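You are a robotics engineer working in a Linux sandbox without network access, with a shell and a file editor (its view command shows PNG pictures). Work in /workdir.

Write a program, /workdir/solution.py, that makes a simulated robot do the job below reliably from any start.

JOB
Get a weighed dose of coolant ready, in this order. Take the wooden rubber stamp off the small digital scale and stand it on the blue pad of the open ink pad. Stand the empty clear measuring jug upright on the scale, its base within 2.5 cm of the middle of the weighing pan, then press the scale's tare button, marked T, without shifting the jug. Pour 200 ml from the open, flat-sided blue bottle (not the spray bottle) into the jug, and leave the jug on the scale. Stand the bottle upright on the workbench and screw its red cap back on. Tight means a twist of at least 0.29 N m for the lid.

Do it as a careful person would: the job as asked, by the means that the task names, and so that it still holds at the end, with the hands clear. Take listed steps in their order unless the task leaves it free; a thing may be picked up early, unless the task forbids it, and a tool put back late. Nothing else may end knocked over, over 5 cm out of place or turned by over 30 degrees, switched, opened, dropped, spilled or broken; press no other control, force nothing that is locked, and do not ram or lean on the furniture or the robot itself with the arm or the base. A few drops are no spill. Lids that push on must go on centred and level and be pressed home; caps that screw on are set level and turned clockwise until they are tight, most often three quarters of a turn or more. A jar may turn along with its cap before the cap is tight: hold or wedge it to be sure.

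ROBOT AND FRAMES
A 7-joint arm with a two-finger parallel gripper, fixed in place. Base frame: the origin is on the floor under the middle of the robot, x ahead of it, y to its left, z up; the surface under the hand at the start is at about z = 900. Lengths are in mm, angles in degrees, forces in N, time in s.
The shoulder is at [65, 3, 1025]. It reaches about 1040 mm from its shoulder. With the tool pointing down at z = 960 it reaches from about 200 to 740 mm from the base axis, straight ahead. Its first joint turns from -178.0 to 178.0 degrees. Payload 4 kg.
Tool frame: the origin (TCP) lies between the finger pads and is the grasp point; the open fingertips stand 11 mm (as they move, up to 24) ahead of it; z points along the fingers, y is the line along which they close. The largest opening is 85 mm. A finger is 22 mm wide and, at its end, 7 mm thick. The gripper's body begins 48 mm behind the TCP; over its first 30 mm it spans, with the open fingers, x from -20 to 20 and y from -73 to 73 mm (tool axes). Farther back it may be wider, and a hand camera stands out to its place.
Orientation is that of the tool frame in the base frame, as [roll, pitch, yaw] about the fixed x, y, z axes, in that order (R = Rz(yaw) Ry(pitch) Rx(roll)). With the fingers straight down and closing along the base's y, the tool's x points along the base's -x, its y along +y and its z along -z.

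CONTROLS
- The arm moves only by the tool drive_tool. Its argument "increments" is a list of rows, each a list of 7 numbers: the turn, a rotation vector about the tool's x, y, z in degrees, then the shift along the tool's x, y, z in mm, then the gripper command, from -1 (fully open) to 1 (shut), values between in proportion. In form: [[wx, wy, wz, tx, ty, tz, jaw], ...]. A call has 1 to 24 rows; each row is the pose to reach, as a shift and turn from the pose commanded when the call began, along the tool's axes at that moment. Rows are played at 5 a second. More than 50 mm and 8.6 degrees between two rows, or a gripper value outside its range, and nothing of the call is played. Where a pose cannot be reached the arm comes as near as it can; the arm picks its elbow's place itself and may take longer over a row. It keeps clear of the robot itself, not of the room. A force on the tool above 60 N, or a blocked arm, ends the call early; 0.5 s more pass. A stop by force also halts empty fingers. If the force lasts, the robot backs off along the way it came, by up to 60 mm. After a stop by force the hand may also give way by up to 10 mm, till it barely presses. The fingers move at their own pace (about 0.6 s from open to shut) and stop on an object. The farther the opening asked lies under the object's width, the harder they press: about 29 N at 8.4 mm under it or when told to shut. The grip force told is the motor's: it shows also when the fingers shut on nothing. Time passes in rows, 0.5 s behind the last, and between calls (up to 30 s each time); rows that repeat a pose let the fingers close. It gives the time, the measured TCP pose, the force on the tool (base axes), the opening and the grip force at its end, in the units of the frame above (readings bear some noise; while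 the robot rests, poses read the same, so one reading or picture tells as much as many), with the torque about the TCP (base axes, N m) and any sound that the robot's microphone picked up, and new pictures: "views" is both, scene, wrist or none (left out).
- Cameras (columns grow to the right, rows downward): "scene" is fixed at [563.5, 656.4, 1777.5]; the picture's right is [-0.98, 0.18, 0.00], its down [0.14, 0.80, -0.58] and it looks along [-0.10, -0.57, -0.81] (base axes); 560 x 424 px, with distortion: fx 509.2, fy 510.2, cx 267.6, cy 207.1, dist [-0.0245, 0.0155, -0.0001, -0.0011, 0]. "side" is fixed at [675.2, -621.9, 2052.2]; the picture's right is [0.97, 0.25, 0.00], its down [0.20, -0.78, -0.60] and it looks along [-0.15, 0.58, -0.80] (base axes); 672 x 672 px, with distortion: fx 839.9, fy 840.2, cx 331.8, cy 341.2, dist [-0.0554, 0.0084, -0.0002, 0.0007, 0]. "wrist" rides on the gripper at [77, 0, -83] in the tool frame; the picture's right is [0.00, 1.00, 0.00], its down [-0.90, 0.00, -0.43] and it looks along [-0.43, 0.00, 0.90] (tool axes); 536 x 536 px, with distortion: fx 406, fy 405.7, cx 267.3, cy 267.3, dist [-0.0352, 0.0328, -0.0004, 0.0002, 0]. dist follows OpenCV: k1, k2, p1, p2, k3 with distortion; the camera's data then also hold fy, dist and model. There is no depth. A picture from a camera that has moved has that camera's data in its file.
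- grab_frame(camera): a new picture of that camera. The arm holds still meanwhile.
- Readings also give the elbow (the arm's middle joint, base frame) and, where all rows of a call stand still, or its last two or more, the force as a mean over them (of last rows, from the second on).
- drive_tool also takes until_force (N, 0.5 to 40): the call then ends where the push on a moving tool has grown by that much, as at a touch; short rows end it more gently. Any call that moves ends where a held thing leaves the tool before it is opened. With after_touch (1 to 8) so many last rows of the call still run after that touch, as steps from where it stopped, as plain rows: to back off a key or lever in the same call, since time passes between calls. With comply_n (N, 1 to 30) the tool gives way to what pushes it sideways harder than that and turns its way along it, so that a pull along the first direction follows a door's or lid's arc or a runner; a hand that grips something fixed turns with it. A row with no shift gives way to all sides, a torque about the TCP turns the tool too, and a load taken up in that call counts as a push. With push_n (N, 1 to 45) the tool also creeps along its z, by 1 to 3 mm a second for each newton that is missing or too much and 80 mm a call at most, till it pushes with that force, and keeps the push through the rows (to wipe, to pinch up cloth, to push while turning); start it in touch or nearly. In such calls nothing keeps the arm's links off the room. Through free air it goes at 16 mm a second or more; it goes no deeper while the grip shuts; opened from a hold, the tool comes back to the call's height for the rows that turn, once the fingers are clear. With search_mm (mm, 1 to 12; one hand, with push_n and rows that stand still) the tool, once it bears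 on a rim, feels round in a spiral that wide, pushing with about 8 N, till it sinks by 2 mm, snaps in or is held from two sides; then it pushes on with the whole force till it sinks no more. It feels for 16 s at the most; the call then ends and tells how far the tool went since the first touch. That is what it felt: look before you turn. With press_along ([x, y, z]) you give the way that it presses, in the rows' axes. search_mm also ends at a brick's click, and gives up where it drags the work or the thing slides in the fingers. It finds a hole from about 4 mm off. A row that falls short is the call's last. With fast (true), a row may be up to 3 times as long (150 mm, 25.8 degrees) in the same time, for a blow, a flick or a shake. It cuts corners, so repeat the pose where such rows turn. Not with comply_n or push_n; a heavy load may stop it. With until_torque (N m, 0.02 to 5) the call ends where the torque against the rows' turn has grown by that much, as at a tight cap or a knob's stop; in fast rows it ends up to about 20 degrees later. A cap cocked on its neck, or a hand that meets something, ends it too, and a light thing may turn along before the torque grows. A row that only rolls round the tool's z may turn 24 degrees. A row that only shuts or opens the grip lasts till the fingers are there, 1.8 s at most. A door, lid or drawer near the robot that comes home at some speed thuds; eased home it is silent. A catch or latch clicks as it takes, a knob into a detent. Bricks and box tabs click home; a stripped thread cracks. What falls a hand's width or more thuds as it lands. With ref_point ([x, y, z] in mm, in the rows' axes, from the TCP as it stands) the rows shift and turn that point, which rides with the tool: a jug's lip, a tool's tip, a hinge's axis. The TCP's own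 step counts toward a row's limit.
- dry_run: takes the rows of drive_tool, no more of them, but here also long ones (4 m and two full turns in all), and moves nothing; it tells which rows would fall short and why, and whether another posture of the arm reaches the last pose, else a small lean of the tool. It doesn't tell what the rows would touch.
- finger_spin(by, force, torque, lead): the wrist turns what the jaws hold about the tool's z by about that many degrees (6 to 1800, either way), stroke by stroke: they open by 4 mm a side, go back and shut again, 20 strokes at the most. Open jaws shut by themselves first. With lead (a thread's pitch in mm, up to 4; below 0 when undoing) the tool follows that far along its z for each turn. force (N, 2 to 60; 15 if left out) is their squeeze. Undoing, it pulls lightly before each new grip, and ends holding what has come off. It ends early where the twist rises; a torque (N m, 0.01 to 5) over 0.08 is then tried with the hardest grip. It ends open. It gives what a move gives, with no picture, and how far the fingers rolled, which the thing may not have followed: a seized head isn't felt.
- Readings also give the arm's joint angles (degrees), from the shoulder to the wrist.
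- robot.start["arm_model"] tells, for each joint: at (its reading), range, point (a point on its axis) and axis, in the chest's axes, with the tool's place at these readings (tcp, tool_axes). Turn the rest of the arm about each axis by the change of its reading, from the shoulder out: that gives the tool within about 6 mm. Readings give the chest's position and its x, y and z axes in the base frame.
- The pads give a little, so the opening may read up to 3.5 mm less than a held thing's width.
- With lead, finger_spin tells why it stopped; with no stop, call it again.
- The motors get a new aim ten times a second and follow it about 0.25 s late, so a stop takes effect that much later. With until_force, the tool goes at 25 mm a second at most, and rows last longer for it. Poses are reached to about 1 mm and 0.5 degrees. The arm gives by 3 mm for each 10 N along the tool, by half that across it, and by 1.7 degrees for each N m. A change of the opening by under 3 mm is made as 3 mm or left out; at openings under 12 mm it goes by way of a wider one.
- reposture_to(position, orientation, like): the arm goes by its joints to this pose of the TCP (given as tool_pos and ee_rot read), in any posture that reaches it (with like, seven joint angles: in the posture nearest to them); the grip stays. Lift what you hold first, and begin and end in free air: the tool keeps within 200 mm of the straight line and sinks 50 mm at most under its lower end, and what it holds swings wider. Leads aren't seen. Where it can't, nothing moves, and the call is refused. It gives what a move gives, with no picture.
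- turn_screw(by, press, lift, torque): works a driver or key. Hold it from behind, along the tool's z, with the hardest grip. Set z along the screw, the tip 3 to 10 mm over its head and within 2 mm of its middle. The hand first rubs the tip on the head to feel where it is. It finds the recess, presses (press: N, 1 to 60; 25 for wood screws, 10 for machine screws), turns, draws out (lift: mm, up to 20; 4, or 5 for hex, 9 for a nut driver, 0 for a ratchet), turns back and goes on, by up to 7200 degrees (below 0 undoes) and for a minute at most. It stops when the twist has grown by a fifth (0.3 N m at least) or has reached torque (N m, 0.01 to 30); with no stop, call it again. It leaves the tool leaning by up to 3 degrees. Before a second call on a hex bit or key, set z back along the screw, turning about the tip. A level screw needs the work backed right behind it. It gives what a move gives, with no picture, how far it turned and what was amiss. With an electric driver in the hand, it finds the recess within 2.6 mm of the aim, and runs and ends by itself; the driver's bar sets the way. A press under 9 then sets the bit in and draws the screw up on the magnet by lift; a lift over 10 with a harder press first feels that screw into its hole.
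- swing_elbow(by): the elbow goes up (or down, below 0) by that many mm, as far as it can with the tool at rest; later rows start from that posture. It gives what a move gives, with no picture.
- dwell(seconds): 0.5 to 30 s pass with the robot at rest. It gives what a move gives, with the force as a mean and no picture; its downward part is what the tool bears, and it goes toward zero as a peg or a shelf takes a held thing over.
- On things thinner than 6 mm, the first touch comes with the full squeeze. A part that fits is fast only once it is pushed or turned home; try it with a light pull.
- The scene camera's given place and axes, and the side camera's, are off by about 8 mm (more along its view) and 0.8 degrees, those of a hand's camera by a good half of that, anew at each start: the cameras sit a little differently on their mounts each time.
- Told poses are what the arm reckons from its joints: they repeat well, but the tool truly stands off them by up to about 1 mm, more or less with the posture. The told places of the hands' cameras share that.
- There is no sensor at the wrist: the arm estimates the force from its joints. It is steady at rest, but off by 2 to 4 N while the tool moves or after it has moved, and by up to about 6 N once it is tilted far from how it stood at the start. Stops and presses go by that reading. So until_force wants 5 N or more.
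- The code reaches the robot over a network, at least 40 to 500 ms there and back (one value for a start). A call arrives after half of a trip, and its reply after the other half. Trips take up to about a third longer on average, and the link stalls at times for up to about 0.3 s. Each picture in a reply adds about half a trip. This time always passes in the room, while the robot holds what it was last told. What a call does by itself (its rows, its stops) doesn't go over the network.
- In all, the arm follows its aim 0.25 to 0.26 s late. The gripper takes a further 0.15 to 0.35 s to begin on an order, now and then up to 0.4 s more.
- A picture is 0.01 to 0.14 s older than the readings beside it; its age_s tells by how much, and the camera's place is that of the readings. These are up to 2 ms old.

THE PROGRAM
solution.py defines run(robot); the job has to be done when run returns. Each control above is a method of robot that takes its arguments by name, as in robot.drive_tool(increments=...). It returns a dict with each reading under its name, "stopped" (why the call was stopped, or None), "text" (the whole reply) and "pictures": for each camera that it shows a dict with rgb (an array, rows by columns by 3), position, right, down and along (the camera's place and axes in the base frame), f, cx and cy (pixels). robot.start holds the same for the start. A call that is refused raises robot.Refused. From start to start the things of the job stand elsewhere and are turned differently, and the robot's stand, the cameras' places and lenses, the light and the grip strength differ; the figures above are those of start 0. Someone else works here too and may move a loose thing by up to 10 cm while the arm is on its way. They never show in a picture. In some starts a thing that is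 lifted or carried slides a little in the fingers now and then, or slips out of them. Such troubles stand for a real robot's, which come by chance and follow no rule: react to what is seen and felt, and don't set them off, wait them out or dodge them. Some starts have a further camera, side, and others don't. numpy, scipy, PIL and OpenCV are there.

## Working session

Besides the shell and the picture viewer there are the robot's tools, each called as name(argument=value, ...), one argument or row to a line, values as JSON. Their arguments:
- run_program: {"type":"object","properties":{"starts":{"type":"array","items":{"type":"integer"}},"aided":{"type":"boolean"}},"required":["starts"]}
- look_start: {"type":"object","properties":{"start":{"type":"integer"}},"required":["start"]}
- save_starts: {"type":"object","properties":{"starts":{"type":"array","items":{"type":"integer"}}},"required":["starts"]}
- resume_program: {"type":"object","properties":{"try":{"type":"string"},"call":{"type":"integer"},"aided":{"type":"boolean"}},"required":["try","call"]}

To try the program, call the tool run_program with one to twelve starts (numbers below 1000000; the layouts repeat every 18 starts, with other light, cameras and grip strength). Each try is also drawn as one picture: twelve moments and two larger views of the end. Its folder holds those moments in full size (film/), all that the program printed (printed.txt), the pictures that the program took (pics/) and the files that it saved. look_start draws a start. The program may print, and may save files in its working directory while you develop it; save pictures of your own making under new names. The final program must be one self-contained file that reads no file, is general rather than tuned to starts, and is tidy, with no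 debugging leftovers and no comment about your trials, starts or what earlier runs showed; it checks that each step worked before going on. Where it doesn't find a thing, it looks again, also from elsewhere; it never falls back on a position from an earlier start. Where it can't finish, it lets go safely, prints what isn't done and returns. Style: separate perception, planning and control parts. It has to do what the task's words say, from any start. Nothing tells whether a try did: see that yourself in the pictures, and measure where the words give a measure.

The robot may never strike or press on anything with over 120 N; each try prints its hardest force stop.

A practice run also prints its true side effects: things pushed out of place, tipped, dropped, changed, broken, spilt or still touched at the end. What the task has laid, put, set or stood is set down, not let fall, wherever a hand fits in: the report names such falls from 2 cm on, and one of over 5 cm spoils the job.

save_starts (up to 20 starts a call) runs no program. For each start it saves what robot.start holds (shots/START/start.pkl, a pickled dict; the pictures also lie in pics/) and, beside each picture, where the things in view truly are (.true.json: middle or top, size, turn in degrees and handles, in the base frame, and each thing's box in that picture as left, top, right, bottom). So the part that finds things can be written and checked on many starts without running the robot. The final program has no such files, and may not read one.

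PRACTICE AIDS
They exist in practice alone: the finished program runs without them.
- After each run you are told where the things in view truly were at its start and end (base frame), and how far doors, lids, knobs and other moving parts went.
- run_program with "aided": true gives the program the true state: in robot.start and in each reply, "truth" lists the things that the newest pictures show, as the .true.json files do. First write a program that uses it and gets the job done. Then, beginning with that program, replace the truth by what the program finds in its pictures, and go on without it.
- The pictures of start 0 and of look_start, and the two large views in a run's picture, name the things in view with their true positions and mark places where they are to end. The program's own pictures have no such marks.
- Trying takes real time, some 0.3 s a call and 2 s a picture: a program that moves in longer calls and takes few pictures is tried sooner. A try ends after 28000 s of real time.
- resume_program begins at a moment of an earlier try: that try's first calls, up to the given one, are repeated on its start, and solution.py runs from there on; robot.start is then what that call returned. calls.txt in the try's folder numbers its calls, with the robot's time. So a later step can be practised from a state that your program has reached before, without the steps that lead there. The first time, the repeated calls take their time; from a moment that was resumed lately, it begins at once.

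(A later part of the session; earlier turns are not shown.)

```bash
cd /workdir && wc -l src/*.py dev/*.py && cat src/00_head.py && cat src/10_perception.py
```

```text
   153 src/00_head.py
   408 src/10_perception.py
    64 src/15_display.py
   556 src/20_planning.py
   116 src/30_control.py
    57 src/35_doser.py
   381 src/40_job.py
    43 dev/ba.py
    48 dev/base0.py
    27 dev/cam0.py
    13 dev/crop.py
     8 dev/e1.py
    23 dev/e2.py
    28 dev/e3.py
    21 dev/e4.py
    17 dev/e5.py
    13 dev/e6.py
    19 dev/extra1.py
    79 dev/fake.py
    41 dev/kin0.py
    23 dev/logs.py
    16 dev/mont.py
    26 dev/ovl.py
    50 dev/rec.py
     8 dev/snaps.py
    40 dev/stub.py
     5 dev/sub.py
    13 dev/summ.py
    30 dev/tplan.py
    24 dev/truth.py
    39 dev/watch.py
    12 dev/weigh.py
    27 dev/world.py
  2428 total
"""Weigh out a dose of coolant: clear the scale, tare a jug on it, pour, and cap the bottle.

Lengths are in mm, angles in degrees, forces in N and time in s. A frame is a 4 x 4 matrix.
A thing's frame has its origin in the middle of its foot and its z axis along its height.

The parts of the program:
  geometry    frames and paths
  perception  finds the things in pictures and reads the scale
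  planning    the arm's kinematics, clearances, grasps, routes and the pouring poses
  control     moves the arm, meters the dose and does the steps of the job
"""
import itertools
from collections import Counter, namedtuple
from functools import partial

import cv2
import numpy as np
from numpy.linalg import inv, norm
from scipy.optimize import least_squares
from scipy.spatial.transform import Rotation

# ======================================================================================
# Geometry
# ======================================================================================

UP = np.array([0.0, 0.0, 1.0])
BENCH = 900.0

PAN_HEIGHT = 18.0                           # the scale's origin lies under the middle of its pan
BUTTON = np.array([-104.0, -55.0, 21.0])    # top of the tare button, on the scale
DISPLAY = np.array([-103.5, 1.5, 18.5])     # middle of the display, on the scale
PAD_HEIGHT = 14.0
KNOB_HEIGHT = 61.0                          # middle of the stamp's round knob
JUG_HEIGHT, JUG_RADIUS = 145.0, 60.0        # its handle points along its x
NECK_HEIGHT, NECK_RADIUS = 210.0, 17.0      # the bottle's flat sides run along its x
CAP_SEAT, CAP_HOME = 207.5, 205.0           # the cap's foot: set loosely on the neck, and screwed on
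TIGHT = 0.29                                # the twist of a tight cap, in N m
OPEN = 85.0                                 # the hand's widest opening


def unit(vectors):
    return vectors / np.maximum(norm(vectors, axis=-1, keepdims=True), 1e-9)


def shift(x=0.0, y=0.0, z=0.0):
    frame = np.eye(4)
    frame[:3, 3] = x, y, z
    return frame


def turn(axis, degrees):
    i, j = {"x": (1, 2), "y": (2, 0), "z": (0, 1)}[axis]
    cos, sin = np.cos(np.radians(degrees)), np.sin(np.radians(degrees))
    frame = np.eye(4)
    frame[i, i], frame[i, j], frame[j, i], frame[j, j] = cos, -sin, sin, cos
    return frame


def nudge(values):
    """The frame for a shift (three values) and a rotation vector (three more)."""
    frame = shift(*values[:3])
    frame[:3, :3] = cv2.Rodrigues(np.radians(np.asarray(values[3:], float)))[0]
    return frame


def standing(position, yaw):
    return shift(*position) @ turn("z", yaw)


def hand(yaw, lean=0.0):
    """Fingers down with the camera on the side of `yaw`; `lean` swings the fingers that way."""
    return turn("z", yaw) @ turn("y", -lean) @ turn("x", 180)


def apply(frames, points):
    """Points (n, 3) or one point, carried by one frame or by a stack of frames."""
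    points = np.asarray(points, float)
    origin = frames[..., :3, 3] if points.ndim == 1 else frames[..., None, :3, 3]
    return points @ np.swapaxes(frames[..., :3, :3], -1, -2) + origin


def bearing(vector):
    return np.degrees(np.arctan2(vector[1], vector[0]))


def yaw_of(frame):
    return bearing(frame[:, 0])


def tilt_of(frame):
    return np.degrees(np.arccos(np.clip(frame[2, 2], -1, 1)))


def wrap(degrees, period=360.0):
    return (degrees + period / 2) % period - period / 2


def apart(a, b):
    """The distance and the angle between two frames."""
    cos = (np.trace(a[:3, :3].T @ b[:3, :3]) - 1) / 2
    return norm(a[:3, 3] - b[:3, 3]), np.degrees(np.arccos(np.clip(cos, -1, 1)))


def blend(a, b, shares):
    """The frames that lie these shares of the straight way from a to b."""
    shares = np.asarray(shares, float)[:, None]
    twist = Rotation.from_matrix(a[:3, :3].T @ b[:3, :3]).as_rotvec()
    frames = np.tile(np.eye(4), (len(shares), 1, 1))
    frames[:, :3, :3] = a[:3, :3] @ Rotation.from_rotvec(shares * twist).as_matrix()
    frames[:, :3, 3] = a[:3, 3] + shares * (b[:3, 3] - a[:3, 3])
    return frames


def fill_path(keys, mm=25.0, degrees=7.0, eased=False):
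    """The frames from key to key in steps of about this size, the first key included."""
    path = [keys[0][None]]
    for a, b in zip(keys, keys[1:]):
        distance, angle = apart(a, b)
        steps = max(distance / mm, angle / degrees)
        count = max(1, int(np.ceil(max(steps, 2 * np.sqrt(steps)) if eased else steps)))
        shares = np.arange(1, count + 1) / count
        path.append(blend(a, b, shares ** 2 * (3 - 2 * shares) if eased else shares))
    return np.concatenate(path)


def slab(length, width, corner, z, at=(0.0, 0.0), count=28):
    """Points round a level rectangle with rounded corners."""
    angles = (np.arange(count) + 0.5) * 2 * np.pi / count
    way = np.column_stack([np.cos(angles), np.sin(angles)])
    flat = np.sign(way) * (np.array([length, width]) / 2 - corner) + corner * way + at
    return np.column_stack([flat, np.full(count, float(z))])


def ring(radius, z, at=(0.0, 0.0), count=28):
    return slab(2 * radius, 2 * radius, radius, z, at, count)


WRIST_CAMERA = shift(77, 0, -83) @ turn("y", -25.46) @ turn("z", 90)     # in the tool's frame


def fingertip_reach(opening):
    return np.interp(opening, [0, 40, 60, OPEN], [24, 22, 18, 11])


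def finger_parts(opening):
    """Convex parts, in the tool's frame, that enclose the fingers with a little to spare."""
    pad, tip = opening / 2, fingertip_reach(opening)
    sections = [(13, pad - 2.5, pad + 9, tip + 2), (14, pad - 2.5, pad + 15, tip - 38),
                (21, pad - 5, pad + 27, tip - 50), (22, pad / 2 - 4, pad / 2 + 52, -66)]
    corners = [np.array([(x * half, y, z) for x in (1, -1) for y in (inner, outer)]) for half, inner, outer, z in sections]
    return [np.vstack(pair) * [1, side, 1] for pair in zip(corners, corners[1:]) for side in (1, -1)]


# ======================================================================================
# Perception
# ======================================================================================

# The tones of a picture are its lightness, warmth and greenness, as logarithms and with the
# bench's wood at zero. A cue weighs them so that a thing stands out from what lies round it.
# LINE is the cue for edges that may show light or dark, as those of clear things do.
GREY, DARK, BLUE, BROWN, RED, LINE = (0, -8, 0), (-3, 0, 0), (0, -3, 0), (0, 6, 0), (0, 0, -6), ()

# How a thing looks. `body` lists convex parts, whose joint outline shows by `cue`, and `marks`
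# lists further outlines (cue, points). The points `probes` have tones between the two `tones`.
# After a turn by `period` the thing looks the same.
Looks = namedtuple("Looks", "cue body marks probes tones period")


def loft(*sections):
    return [np.vstack(pair) for pair in zip(sections, sections[1:])]


def ball(radius, z):
    return np.vstack([ring(radius * np.cos(angle), z + radius * np.sin(angle)) for angle in np.linspace(-1.4, 1.4, 11)])


BLUISH, REDDISH = ((-4, -4, -0.6), (0.5, -0.62, 0.12)), ((-4, 0.15, -2), (0.4, 3, -0.22))
WOODEN = ((-0.6, -0.14, -0.08), (0.5, 0.2, 0.08))
LOOKS = {
    "scale": Looks(GREY, loft(*(slab(218, 167, 18, z, (-16.5, 0)) for z in (10, PAN_HEIGHT))),
                   [(DARK, ring(9.25, 20, BUTTON[:2])), (LINE, slab(25, 61, 0.5, DISPLAY[2], DISPLAY[:2]))],
                   ring(62, PAN_HEIGHT), ((-1, -0.6, -0.15), (1.2, -0.14, 0.05)), 360),
    "stamp": Looks(BROWN, [*loft(slab(60, 30, 2, 4), slab(60, 30, 2, 22)), *loft(ring(10, 22), ring(8, 50)),
                           ball(16.5, KNOB_HEIGHT)],
                   [], ring(9, KNOB_HEIGHT), ((-1.8, 0.14, -0.2), (0.6, 1.2, 0.08)), 180),
    "pad": Looks(DARK, loft(*(slab(110, 144, 3, z, (0, 36)) for z in (0, 11))), [(BLUE, slab(96, 58, 1, PAD_HEIGHT))],
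                 slab(80, 46, 20, PAD_HEIGHT), BLUISH, 360),
    "jug": Looks(LINE, loft(ring(50, 0), ring(58.5, JUG_HEIGHT)),
                 [(LINE, ring(58.5, JUG_HEIGHT)), (LINE, ring(48.3, 4)), (LINE, slab(36, 22, 2, 134, (76, 0)))],
                 ring(35, 70), ((-0.9, -0.45, -0.1), (0.8, 0.05, 0.08)), 360),
    "bottle": Looks(BLUE, loft(slab(116, 57, 20, 6), slab(116, 57, 20, 140), slab(108, 52, 20, 157),
                               slab(80, 47, 20, 171), slab(62, 43, 20, 187), ring(17.5, 198), ring(17, 209.5)),
                    [(LINE, ring(17, 209.5))], slab(70, 24, 12, 168), BLUISH, 180),
    "cap": Looks(RED, [np.vstack([ring(20, 0), ring(20, 19), ring(18.3, 21.5)])], [], ring(9, 20), REDDISH, 0),
    "spray": Looks(BLUE, loft(slab(80, 52, 24, 5), slab(80, 52, 24, 85), ring(14, 170)), [],
                   ring(10, 140), BLUISH, 180),
    "folder": Looks(RED, [apply(shift(z=46) @ turn("x", 90), np.vstack([ring(12, -51), ring(12, 51)]))], [],
                    ring(7, 50), REDDISH, 180),
}
FINGERTIP = Looks(DARK, [np.vstack([slab(width, 7, 0.5, z) for width, z in ((22, -12), (21.5, -3), (17.5, -0.4))])],
                  [], ring(1, -5), None, 0)


class View:
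    """A picture, with the frame of the camera that took it."""

    def __init__(self, picture):
        self.frame = shift(*picture["position"])
        axes = np.column_stack([picture["right"], picture["down"], picture["along"]])
        self.frame[:3, :3] = Rotation.from_matrix(axes).as_matrix()
        self.told = self.frame
        self.focus = np.array([picture["f"], picture.get("fy", picture["f"])])
        self.centre = np.array([picture["cx"], picture["cy"]])
        self.bulge = picture.get("dist", (0, 0))[:2]
        red, green, blue = cv2.split(np.log(picture["rgb"] + np.float32(6)))
        self.tones = cv2.merge([green, red - blue, green - (red + blue) / 2])
        self.clear = np.ones_like(green)        # 0 where the hand or its load is in the way

    def _swell(self, flat):
        square = np.minimum(flat[..., :1] ** 2 + flat[..., 1:] ** 2, 1)
        return 1 + square * (self.bulge[0] + square * self.bulge[1])

    def project(self, points):
        local = apply(inv(self.frame), points)
        flat = local[..., :2] / np.maximum(local[..., 2:], 10)
        return self.centre + self.focus * flat * self._swell(flat)

    def rays(self, pixels):
        """The directions, in the camera's axes, in which these pixels look."""
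        flat = (pixels - self.centre) / self.focus
        return np.pad(flat / self._swell(flat / self._swell(flat)), ((0, 0), (0, 1)), constant_values=1)

    def mm_per_pixel(self, point):
        return norm(point - self.frame[:3, 3]) / self.focus[0]

    def covers(self, frame):
        return sample(self.clear, self.project([frame[:3, 3]]))[0] > 0.5

    def shows(self, tones):
        """1 where the picture is clear and has tones between these two."""
        low, high = np.float32(tones)
        return self.clear * (cv2.inRange(cv2.blur(self.tones, (3, 3)), low, high) > 0)

    def paint(self, mask, part, value):
        cv2.fillConvexPoly(mask, cv2.convexHull(self.project(part).round().astype(np.int32)), value)

    def hide(self, part):
        self.paint(self.clear, part, 0)

    def outline(self, part):
        """Points along the outline of a convex part, and its outward normals in the picture."""
        corners = part[cv2.convexHull(np.float32(self.project(part)), returnPoints=False)[:, 0]]
        corners = np.vstack([corners, corners[:1]])
        run = np.append(0, np.cumsum(norm(np.diff(corners, axis=0), axis=1)))
        stops = np.linspace(0, run[-1], int(3.5 * np.sqrt(run[-1])), endpoint=False)
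        points, ahead = (np.column_stack([np.interp(stops + lead, run, column) for column in corners.T])
                         for lead in (0, 0.5))
        return points, unit(self.project(ahead) - self.project(points))[:, ::-1] * [1, -1]

    def edges(self, looks, frame):
        """The edges (cue, points, normals) that a thing at this frame would show."""
        parts = [apply(frame, part) for part in looks.body]
        points, normals = (np.vstack(pieces) for pieces in zip(*map(self.outline, parts)))
        if len(parts) > 1:
            cover = np.zeros_like(self.clear)
            for part in parts:
                self.paint(cover, part, 1)
            outer = sample(cover, self.project(points) + 2.5 * normals) < 0.5
            points, normals = points[outer], normals[outer]
        return [(looks.cue, points, normals)] + [(cue, *self.outline(apply(frame, mark))) for cue, mark in looks.marks]


def sample(image, pixels):
    """The values of an image at these pixels; 0 outside it."""
    grid = np.float32(pixels).reshape(len(pixels), -1, 2)
    return cv2.remap(image, grid, None, cv2.INTER_LINEAR).reshape(pixels.shape[:-1] + image.shape[2:])


def level_grid(middle, reach, step):
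    """A square of level points about a point."""
    steps = np.arange(-round(reach / step), round(reach / step) + 1) * step
    return np.stack(np.meshgrid(steps, steps, [0], indexing="ij"), -1)[:, :, 0] + middle


class Matcher:
    """Fits the edges of one thing to some views."""

    COARSE = 8.0

    def __init__(self, looks, views):
        self.looks, self.views = looks, views
        self.radius = norm(np.vstack(looks.body + [mark for _, mark in looks.marks])[:, :2], axis=1).max()
        self._fields = {}

    def _field(self, view, cue, blur):
        """At each pixel, the drop in a cue, or for LINE the doubled direction across any line."""
        if (view, cue, blur) not in self._fields:
            image = cv2.transform(view.tones, np.float32([cue or (1, 0.5, 0)]))
            image = cv2.GaussianBlur(image, (0, 0), blur if cue else 1)
            x, y = (cv2.Sobel(image, -1, *order, scale=0.125) for order in ((1, 0), (0, 1)))
            if cue:
                field = cv2.merge([x, y]) * np.float32(-2.5 * np.hypot(blur, 1.3))
            else:
                strength = cv2.GaussianBlur(x * x + y * y, (0, 0), 1.5) + 0.012 ** 2
                field = cv2.GaussianBlur(cv2.merge([x * x - y * y, 2 * x * y]) / strength[..., None], (0, 0), blur)
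            self._fields[view, cue, blur] = field
        return self._fields[view, cue, blur]

    def _views_of(self, frame):
        middle = apply(frame, self.looks.probes.mean(0))
        return [view for view in self.views if np.abs(view.project(middle) - view.centre).max()
                < view.centre[0] + self.radius / view.mm_per_pixel(middle)]

    def scores(self, frame, moves, step):
        """How well the edges fit, up to 1, after each of some small moves of a frame."""
        total, count = np.zeros(len(moves)), np.full(len(moves), 1.0)
        for view in self._views_of(frame):
            blur = 2.0 ** np.clip(np.round(np.log2(0.5 * step / view.mm_per_pixel(frame[:3, 3]))), 0, 3)
            for cue, points, normals in view.edges(self.looks, frame):
                pixels = view.project(apply(moves, points))
                x, y = normals.T
                facing = normals if cue else np.column_stack([x * x - y * y, 2 * x * y])
                answer = np.einsum("mni,ni->mn", sample(self._field(view, cue, blur), pixels), facing)
                seen = sample(view.clear, pixels)
                total += (seen * (answer / (1 + np.abs(answer)) if cue else answer)).sum(1)
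                count += (0.92 * seen + 0.08).sum(1)
        return total / count

    def tone_share(self, points, unseen=0):
        """For each set of probe points, the share that has the thing's tones; `unseen` if hidden."""
        hits, seen = 3.0 * unseen, np.full(len(points), 3.0)
        for view in self.views:
            pixels = view.project(points)
            hits, seen = hits + sample(view.shows(self.looks.tones), pixels).sum(1), seen + sample(view.clear, pixels).sum(1)
        return hits / seen

    def refine(self, frame, steps=(4, 2, 1, 0.4), plane=None):
        """The best fit near a frame, and its score. It moves in the x-y plane of `plane`."""
        for step in steps:
            pivot = shift(*frame[:3, 3]) if plane is None else plane
            turns = [0] if not self.looks.period and tilt_of(frame) < 45 else range(-2, 3)
            moves = pivot @ np.array([shift(x * step, y * step) @ turn("z", angle * step * 70 / self.radius)
                                      for x in range(-2, 3) for y in range(-2, 3) for angle in turns]) @ inv(pivot)
            scores = self.scores(frame, moves, step)
            frame = moves[scores.argmax()] @ frame
        return frame, scores.max()

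    def _best_turn(self, frame, period):
        turned = [shift(*frame[:3, 3]) @ turn("z", angle) @ shift(*-frame[:3, 3]) @ frame
                  for angle in range(0, period or 1, 6)]
        return max(turned, key=lambda candidate: self.scores(candidate, np.eye(4)[None], 4)[0])

    def search(self, spots, attitude):
        """The best fits, with their scores, of a thing in this attitude at any of the spots."""
        period = self.looks.period if tilt_of(attitude) < 45 else 360
        yaws = range(0, period, 15) if period and self.looks.cue else [0]
        tiles = np.unique(spots // 200, axis=0, return_inverse=True)[1].ravel()
        scores = np.zeros((len(spots), len(yaws)))
        for tile, (column, yaw) in itertools.product(set(tiles), enumerate(yaws)):
            middle = spots[tiles == tile].mean(0)
            moves = np.array([shift(*spot - middle) for spot in spots[tiles == tile]])
            scores[tiles == tile, column] = self.scores(standing(middle, yaw) @ attitude, moves, self.COARSE)
        fits = []
        while len(fits) < 6 and scores.max(initial=0) > 0:
            row, column = np.unravel_index(scores.argmax(), scores.shape)
            scores[norm(spots - spots[row], axis=1) < 20] = 0
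            rough, _ = self.refine(standing(spots[row], yaws[column]) @ attitude, (6, 3))
            fits.append(self.refine(self._best_turn(rough, period)))
        return sorted(fits, key=lambda fit: -fit[1])


def wood_tones(views):
    """The tones of the bench: the warmer half of all that is light and neither red nor green."""
    tones = np.vstack([view.tones[::4, ::4].reshape(-1, 3) for view in views])
    tones = tones[(tones[:, 0] > 4.3) & (np.abs(tones[:, 1] - 0.2) < 0.5) & (np.abs(tones[:, 2] - 0.03) < 0.12)]
    warmth = np.uint8(250 * (tones[:, 1] + 0.3))
    return np.median(tones[warmth > cv2.threshold(warmth, 0, 1, cv2.THRESH_OTSU)[0]], 0)


def match_grain(views, reach=25):
    """Pairs of pixels, in two views each, that show the same mark in the bench's wood."""
    woods = [view.shows(WOODEN) for view in views]

    def patch(i, spot, half):
        pixels = views[i].project(level_grid(spot, half, 1))
        light = sample(views[i].tones, pixels)[..., 0]
        return cv2.GaussianBlur(light, (0, 0), 1.2) - cv2.GaussianBlur(light, (0, 0), 5)

    for i, view in enumerate(views):
        inner = cv2.erode(woods[i], np.ones((27, 27)), borderValue=0).astype(np.uint8)
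        light = cv2.GaussianBlur(view.tones[..., 0], (0, 0), 1.5)
        corners = cv2.goodFeaturesToTrack(light, 60, 0.02, 14, mask=inner, blockSize=9)
        for pixel in [] if corners is None else corners:
            spot = on_bench(view.frame, view.rays(pixel))[0]
            for j in range(len(views)):
                if j != i and sample(woods[j], views[j].project(spot + ring(18, 0))).mean() > 0.95:
                    likeness = cv2.matchTemplate(patch(j, spot, 16 + reach), patch(i, spot, 16), cv2.TM_CCOEFF_NORMED)
                    _, best, _, (y, x) = cv2.minMaxLoc(cv2.resize(likeness, None, None, 5, 5, cv2.INTER_CUBIC))
                    if best > 0.8:
                        offset = (np.array([x, y]) - 2) / 5 - reach
                        yield i, pixel, j, views[j].project([spot + np.append(offset, 0)])


def on_bench(frames, rays):
    """Where rays, given in their cameras' axes, meet the bench."""
    ways = (frames[..., :3, :3] @ rays[..., None])[..., 0]
    return frames[..., :3, 3] + ways * ((BENCH - frames[..., 2, 3]) / ways[..., 2])[..., None]


class BenchMap:
    """Where some views show the bench's top."""

    STEP = 10.0

    def __init__(self, views):
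        self.grid = level_grid((300, 0, BENCH), 1000, self.STEP)
        wooden, seen = np.sum([[sample(image, view.project(self.grid)) for image in (view.shows(WOODEN), view.clear)]
                               for view in views], 0)
        self.wood = cv2.morphologyEx(np.uint8(wooden > 0.5), cv2.MORPH_CLOSE, np.ones((4, 4)))
        _, labels, stats, _ = cv2.connectedComponentsWithStats(self.wood)
        agreed = (labels == 1 + stats[1:, cv2.CC_STAT_AREA].argmax()) & (wooden > 0.6 * seen)
        broad = cv2.morphologyEx(np.uint8(agreed), cv2.MORPH_OPEN, np.ones((6, 6)))
        self.edge = cv2.convexHull(np.float32(self.grid[broad > 0, :2]))

    def depth(self, spots):
        """How far each spot lies within the bench's edge."""
        return np.array([cv2.pointPolygonTest(self.edge, spot[:2], True) for spot in spots])

    def bare(self, spots, radius, known):
        """Which spots have only wood within the radius, but for what stood at the known points."""
        wood = self.wood | np.any([norm(self.grid - point, axis=-1) < 105 for point in known], 0)
        free = self.STEP * cv2.distanceTransform(wood, cv2.DIST_L2, 5)
        cells = np.clip(((spots - self.grid[0, 0])[:, :2] / self.STEP).round(), 0, len(self.grid) - 1).astype(int)
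        return np.minimum(free[cells[:, 0], cells[:, 1]], self.depth(spots)) > radius


def ground(places, spots):
    """The spots, set onto the bench or onto the pan or pad that lies there."""
    spots = np.array(spots, float)
    spots[:, 2] = BENCH
    for name, half, height in (("scale", (80, 80), PAN_HEIGHT), ("pad", (55, 36), PAD_HEIGHT)):
        if name in places:
            spots[(np.abs(apply(inv(places[name]), spots)[:, :2]) < half).all(1), 2] = BENCH + height
    return spots


class Eyes:
    """Finds the things in the pictures of the hand's camera."""

    LEAST_SCORE = {"scale": 0.38, "stamp": 0.38, "pad": 0.38, "jug": 0.33, "bottle": 0.38, "cap": 0.38,
                   "spray": 0.3, "folder": 0.38}

    def __init__(self):
        self.wood = None
        self.mount = np.eye(4)      # the hand's camera, in the frame in which it is said to be
        self.overviews, self.bench = [], None
        self.first_places = {}      # where the things stand in the overviews

    def hand_view(self, picture, gap, load=()):
        """`load` holds convex parts, in the tool's frame, round a thing in the hand."""
        view = View(picture)
        view.frame = view.told @ self.mount
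        view.tones -= self.wood
        for part in [*finger_parts(gap), *load]:
            view.hide(apply(view.told @ inv(WRIST_CAMERA), part))
        return view

    def take_in(self, pictures):
        """Keep these pictures as the overviews, and learn the wood's tones from them."""
        self.wood = wood_tones([View(picture) for picture in pictures])
        self.overviews = [self.hand_view(picture, OPEN) for picture in pictures]
        self.bench = BenchMap(self.overviews)

    def calibrate(self, pictures):
        """Find how the camera really sits on the hand, from pictures taken with the hand open.

        Marks in the wood must come out at the same place from all sides, and the fingertips where
        they are.
        """
        self.take_in(pictures)
        views = self.overviews
        pairs = [(i, views[i].rays(a)[0], j, views[j].rays(b)[0]) for i, a, j, b in match_grain(views)]
        if len(pairs) < 30:
            return False
        first, first_rays, second, second_rays = map(np.array, zip(*pairs))
        blurred = View({**pictures[0], "rgb": np.mean([picture["rgb"] for picture in pictures], 0, np.float32)})

        def grain_misses(offset):
            frames = np.array([view.told for view in views]) @ nudge(offset)
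            gaps = on_bench(frames[first], first_rays) - on_bench(frames[second], second_rays)
            return np.append(gaps[:, :2], offset / [4, 4, 7, 0.3, 0.3, 0.3])

        def all_misses(offset):
            blurred.frame = WRIST_CAMERA @ nudge(offset)
            return np.append(grain_misses(offset), np.tile(0.25 * (blurred.project(tips) - tip_pixels), 30))

        rough = least_squares(grain_misses, np.zeros(6), loss="soft_l1", f_scale=0.4).x
        blurred.frame = WRIST_CAMERA @ nudge(rough)
        tips = np.array([(0, side * (OPEN / 2 + 3.5), fingertip_reach(OPEN)) for side in (1, -1)])
        fits = [Matcher(FINGERTIP, [blurred]).refine(shift(*tip), (1, 0.5, 0.2, 0.1)) for tip in tips]
        tip_pixels = blurred.project([frame[:3, 3] for frame, _ in fits])
        self.mount = nudge(least_squares(all_misses, rough, loss="soft_l1", f_scale=0.4).x)
        self.take_in(pictures)
        return True

    def _accepts(self, name, matcher, frame, score):
        tones = matcher.tone_share(apply(frame, matcher.looks.probes)[None], unseen=1)[0]
        return score > self.LEAST_SCORE[name] and tones > 0.35

    def fit(self, name, views, guess):
        """The frame of a thing that stands about at the guess, or None."""
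        matcher = Matcher(LOOKS[name], views)
        frame, score = matcher.refine(guess)
        return frame if self._accepts(name, matcher, frame, score) else None

    def find(self, name, views, places, middle=(300, 0, BENCH), reach=850):
        """The frame of a thing that stands anywhere within reach of a point, or None.

        It must stand on the bench, and not where `places` has another thing.
        """
        looks = LOOKS[name]
        others = {other: frame for other, frame in places.items() if other != name}
        matcher = Matcher(looks, views)
        spots = ground(others, level_grid(middle, reach, matcher.COARSE).reshape(-1, 3))
        probes = ring(norm(looks.probes[:, :2], axis=1).mean(), looks.probes[:, 2].mean(), count=8)
        shares = np.concatenate([matcher.tone_share(chunk[:, None] + probes) for chunk in np.array_split(spots, 3)])
        spots = spots[shares > 0.3]
        shares = shares[shares > 0.3] * (self.bench.depth(spots) > -30)
        for other in others.keys() - {"scale", "pad"} if name != "scale" else ():
            shares[norm((spots - others[other][:3, 3])[:, :2], axis=1) < 35] = 0
        fits = matcher.search(spots[shares > 0.75 * shares.max(initial=0)], np.eye(4))
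        return next((frame for frame, score in fits if self._accepts(name, matcher, frame, score)), None)

    def find_all(self, guesses):
        """The frames of the things that the overviews show."""
        places = {}
        for name in ("scale", "pad", "stamp", "bottle", "cap", "jug", "folder"):
            found = self.fit(name, self.overviews, guesses[name]) if name in guesses else None
            found = self.find(name, self.overviews, places) if found is None else found
            if found is not None:
                places[name] = found
        if "folder" in places and inv(places["folder"])[0, 3] > 0:
            places["folder"] = places["folder"] @ turn("z", 180)
        spray = self.find("spray", self.overviews, places, places["pad"][:3, 3], 330) if "pad" in places else None
        if spray is not None and min(apart(spray, frame)[0] for frame in places.values()) > 85:
            places["spray"] = spray
        self.first_places.update(places)
        return places

    def held_cap(self, picture, gap, grip):
        """The frame of the cap in the fingers, which may have slid from this grip."""
        view = self.hand_view(picture, gap)
        guess = view.told @ inv(WRIST_CAMERA) @ inv(grip)
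        frame, score = Matcher(LOOKS["cap"], [view]).refine(guess, (3, 2, 1, 0.5, 0.25), guess @ turn("x", 90))
        return frame if score > 0.3 else guess

    def has_moved(self, name, view, places):
        """Whether a view shows a thing away from its place."""
        found = self.find(name, [view], places, places[name][:3, 3], 115)
        return found is not None and apart(found, places[name])[0] > 12
```

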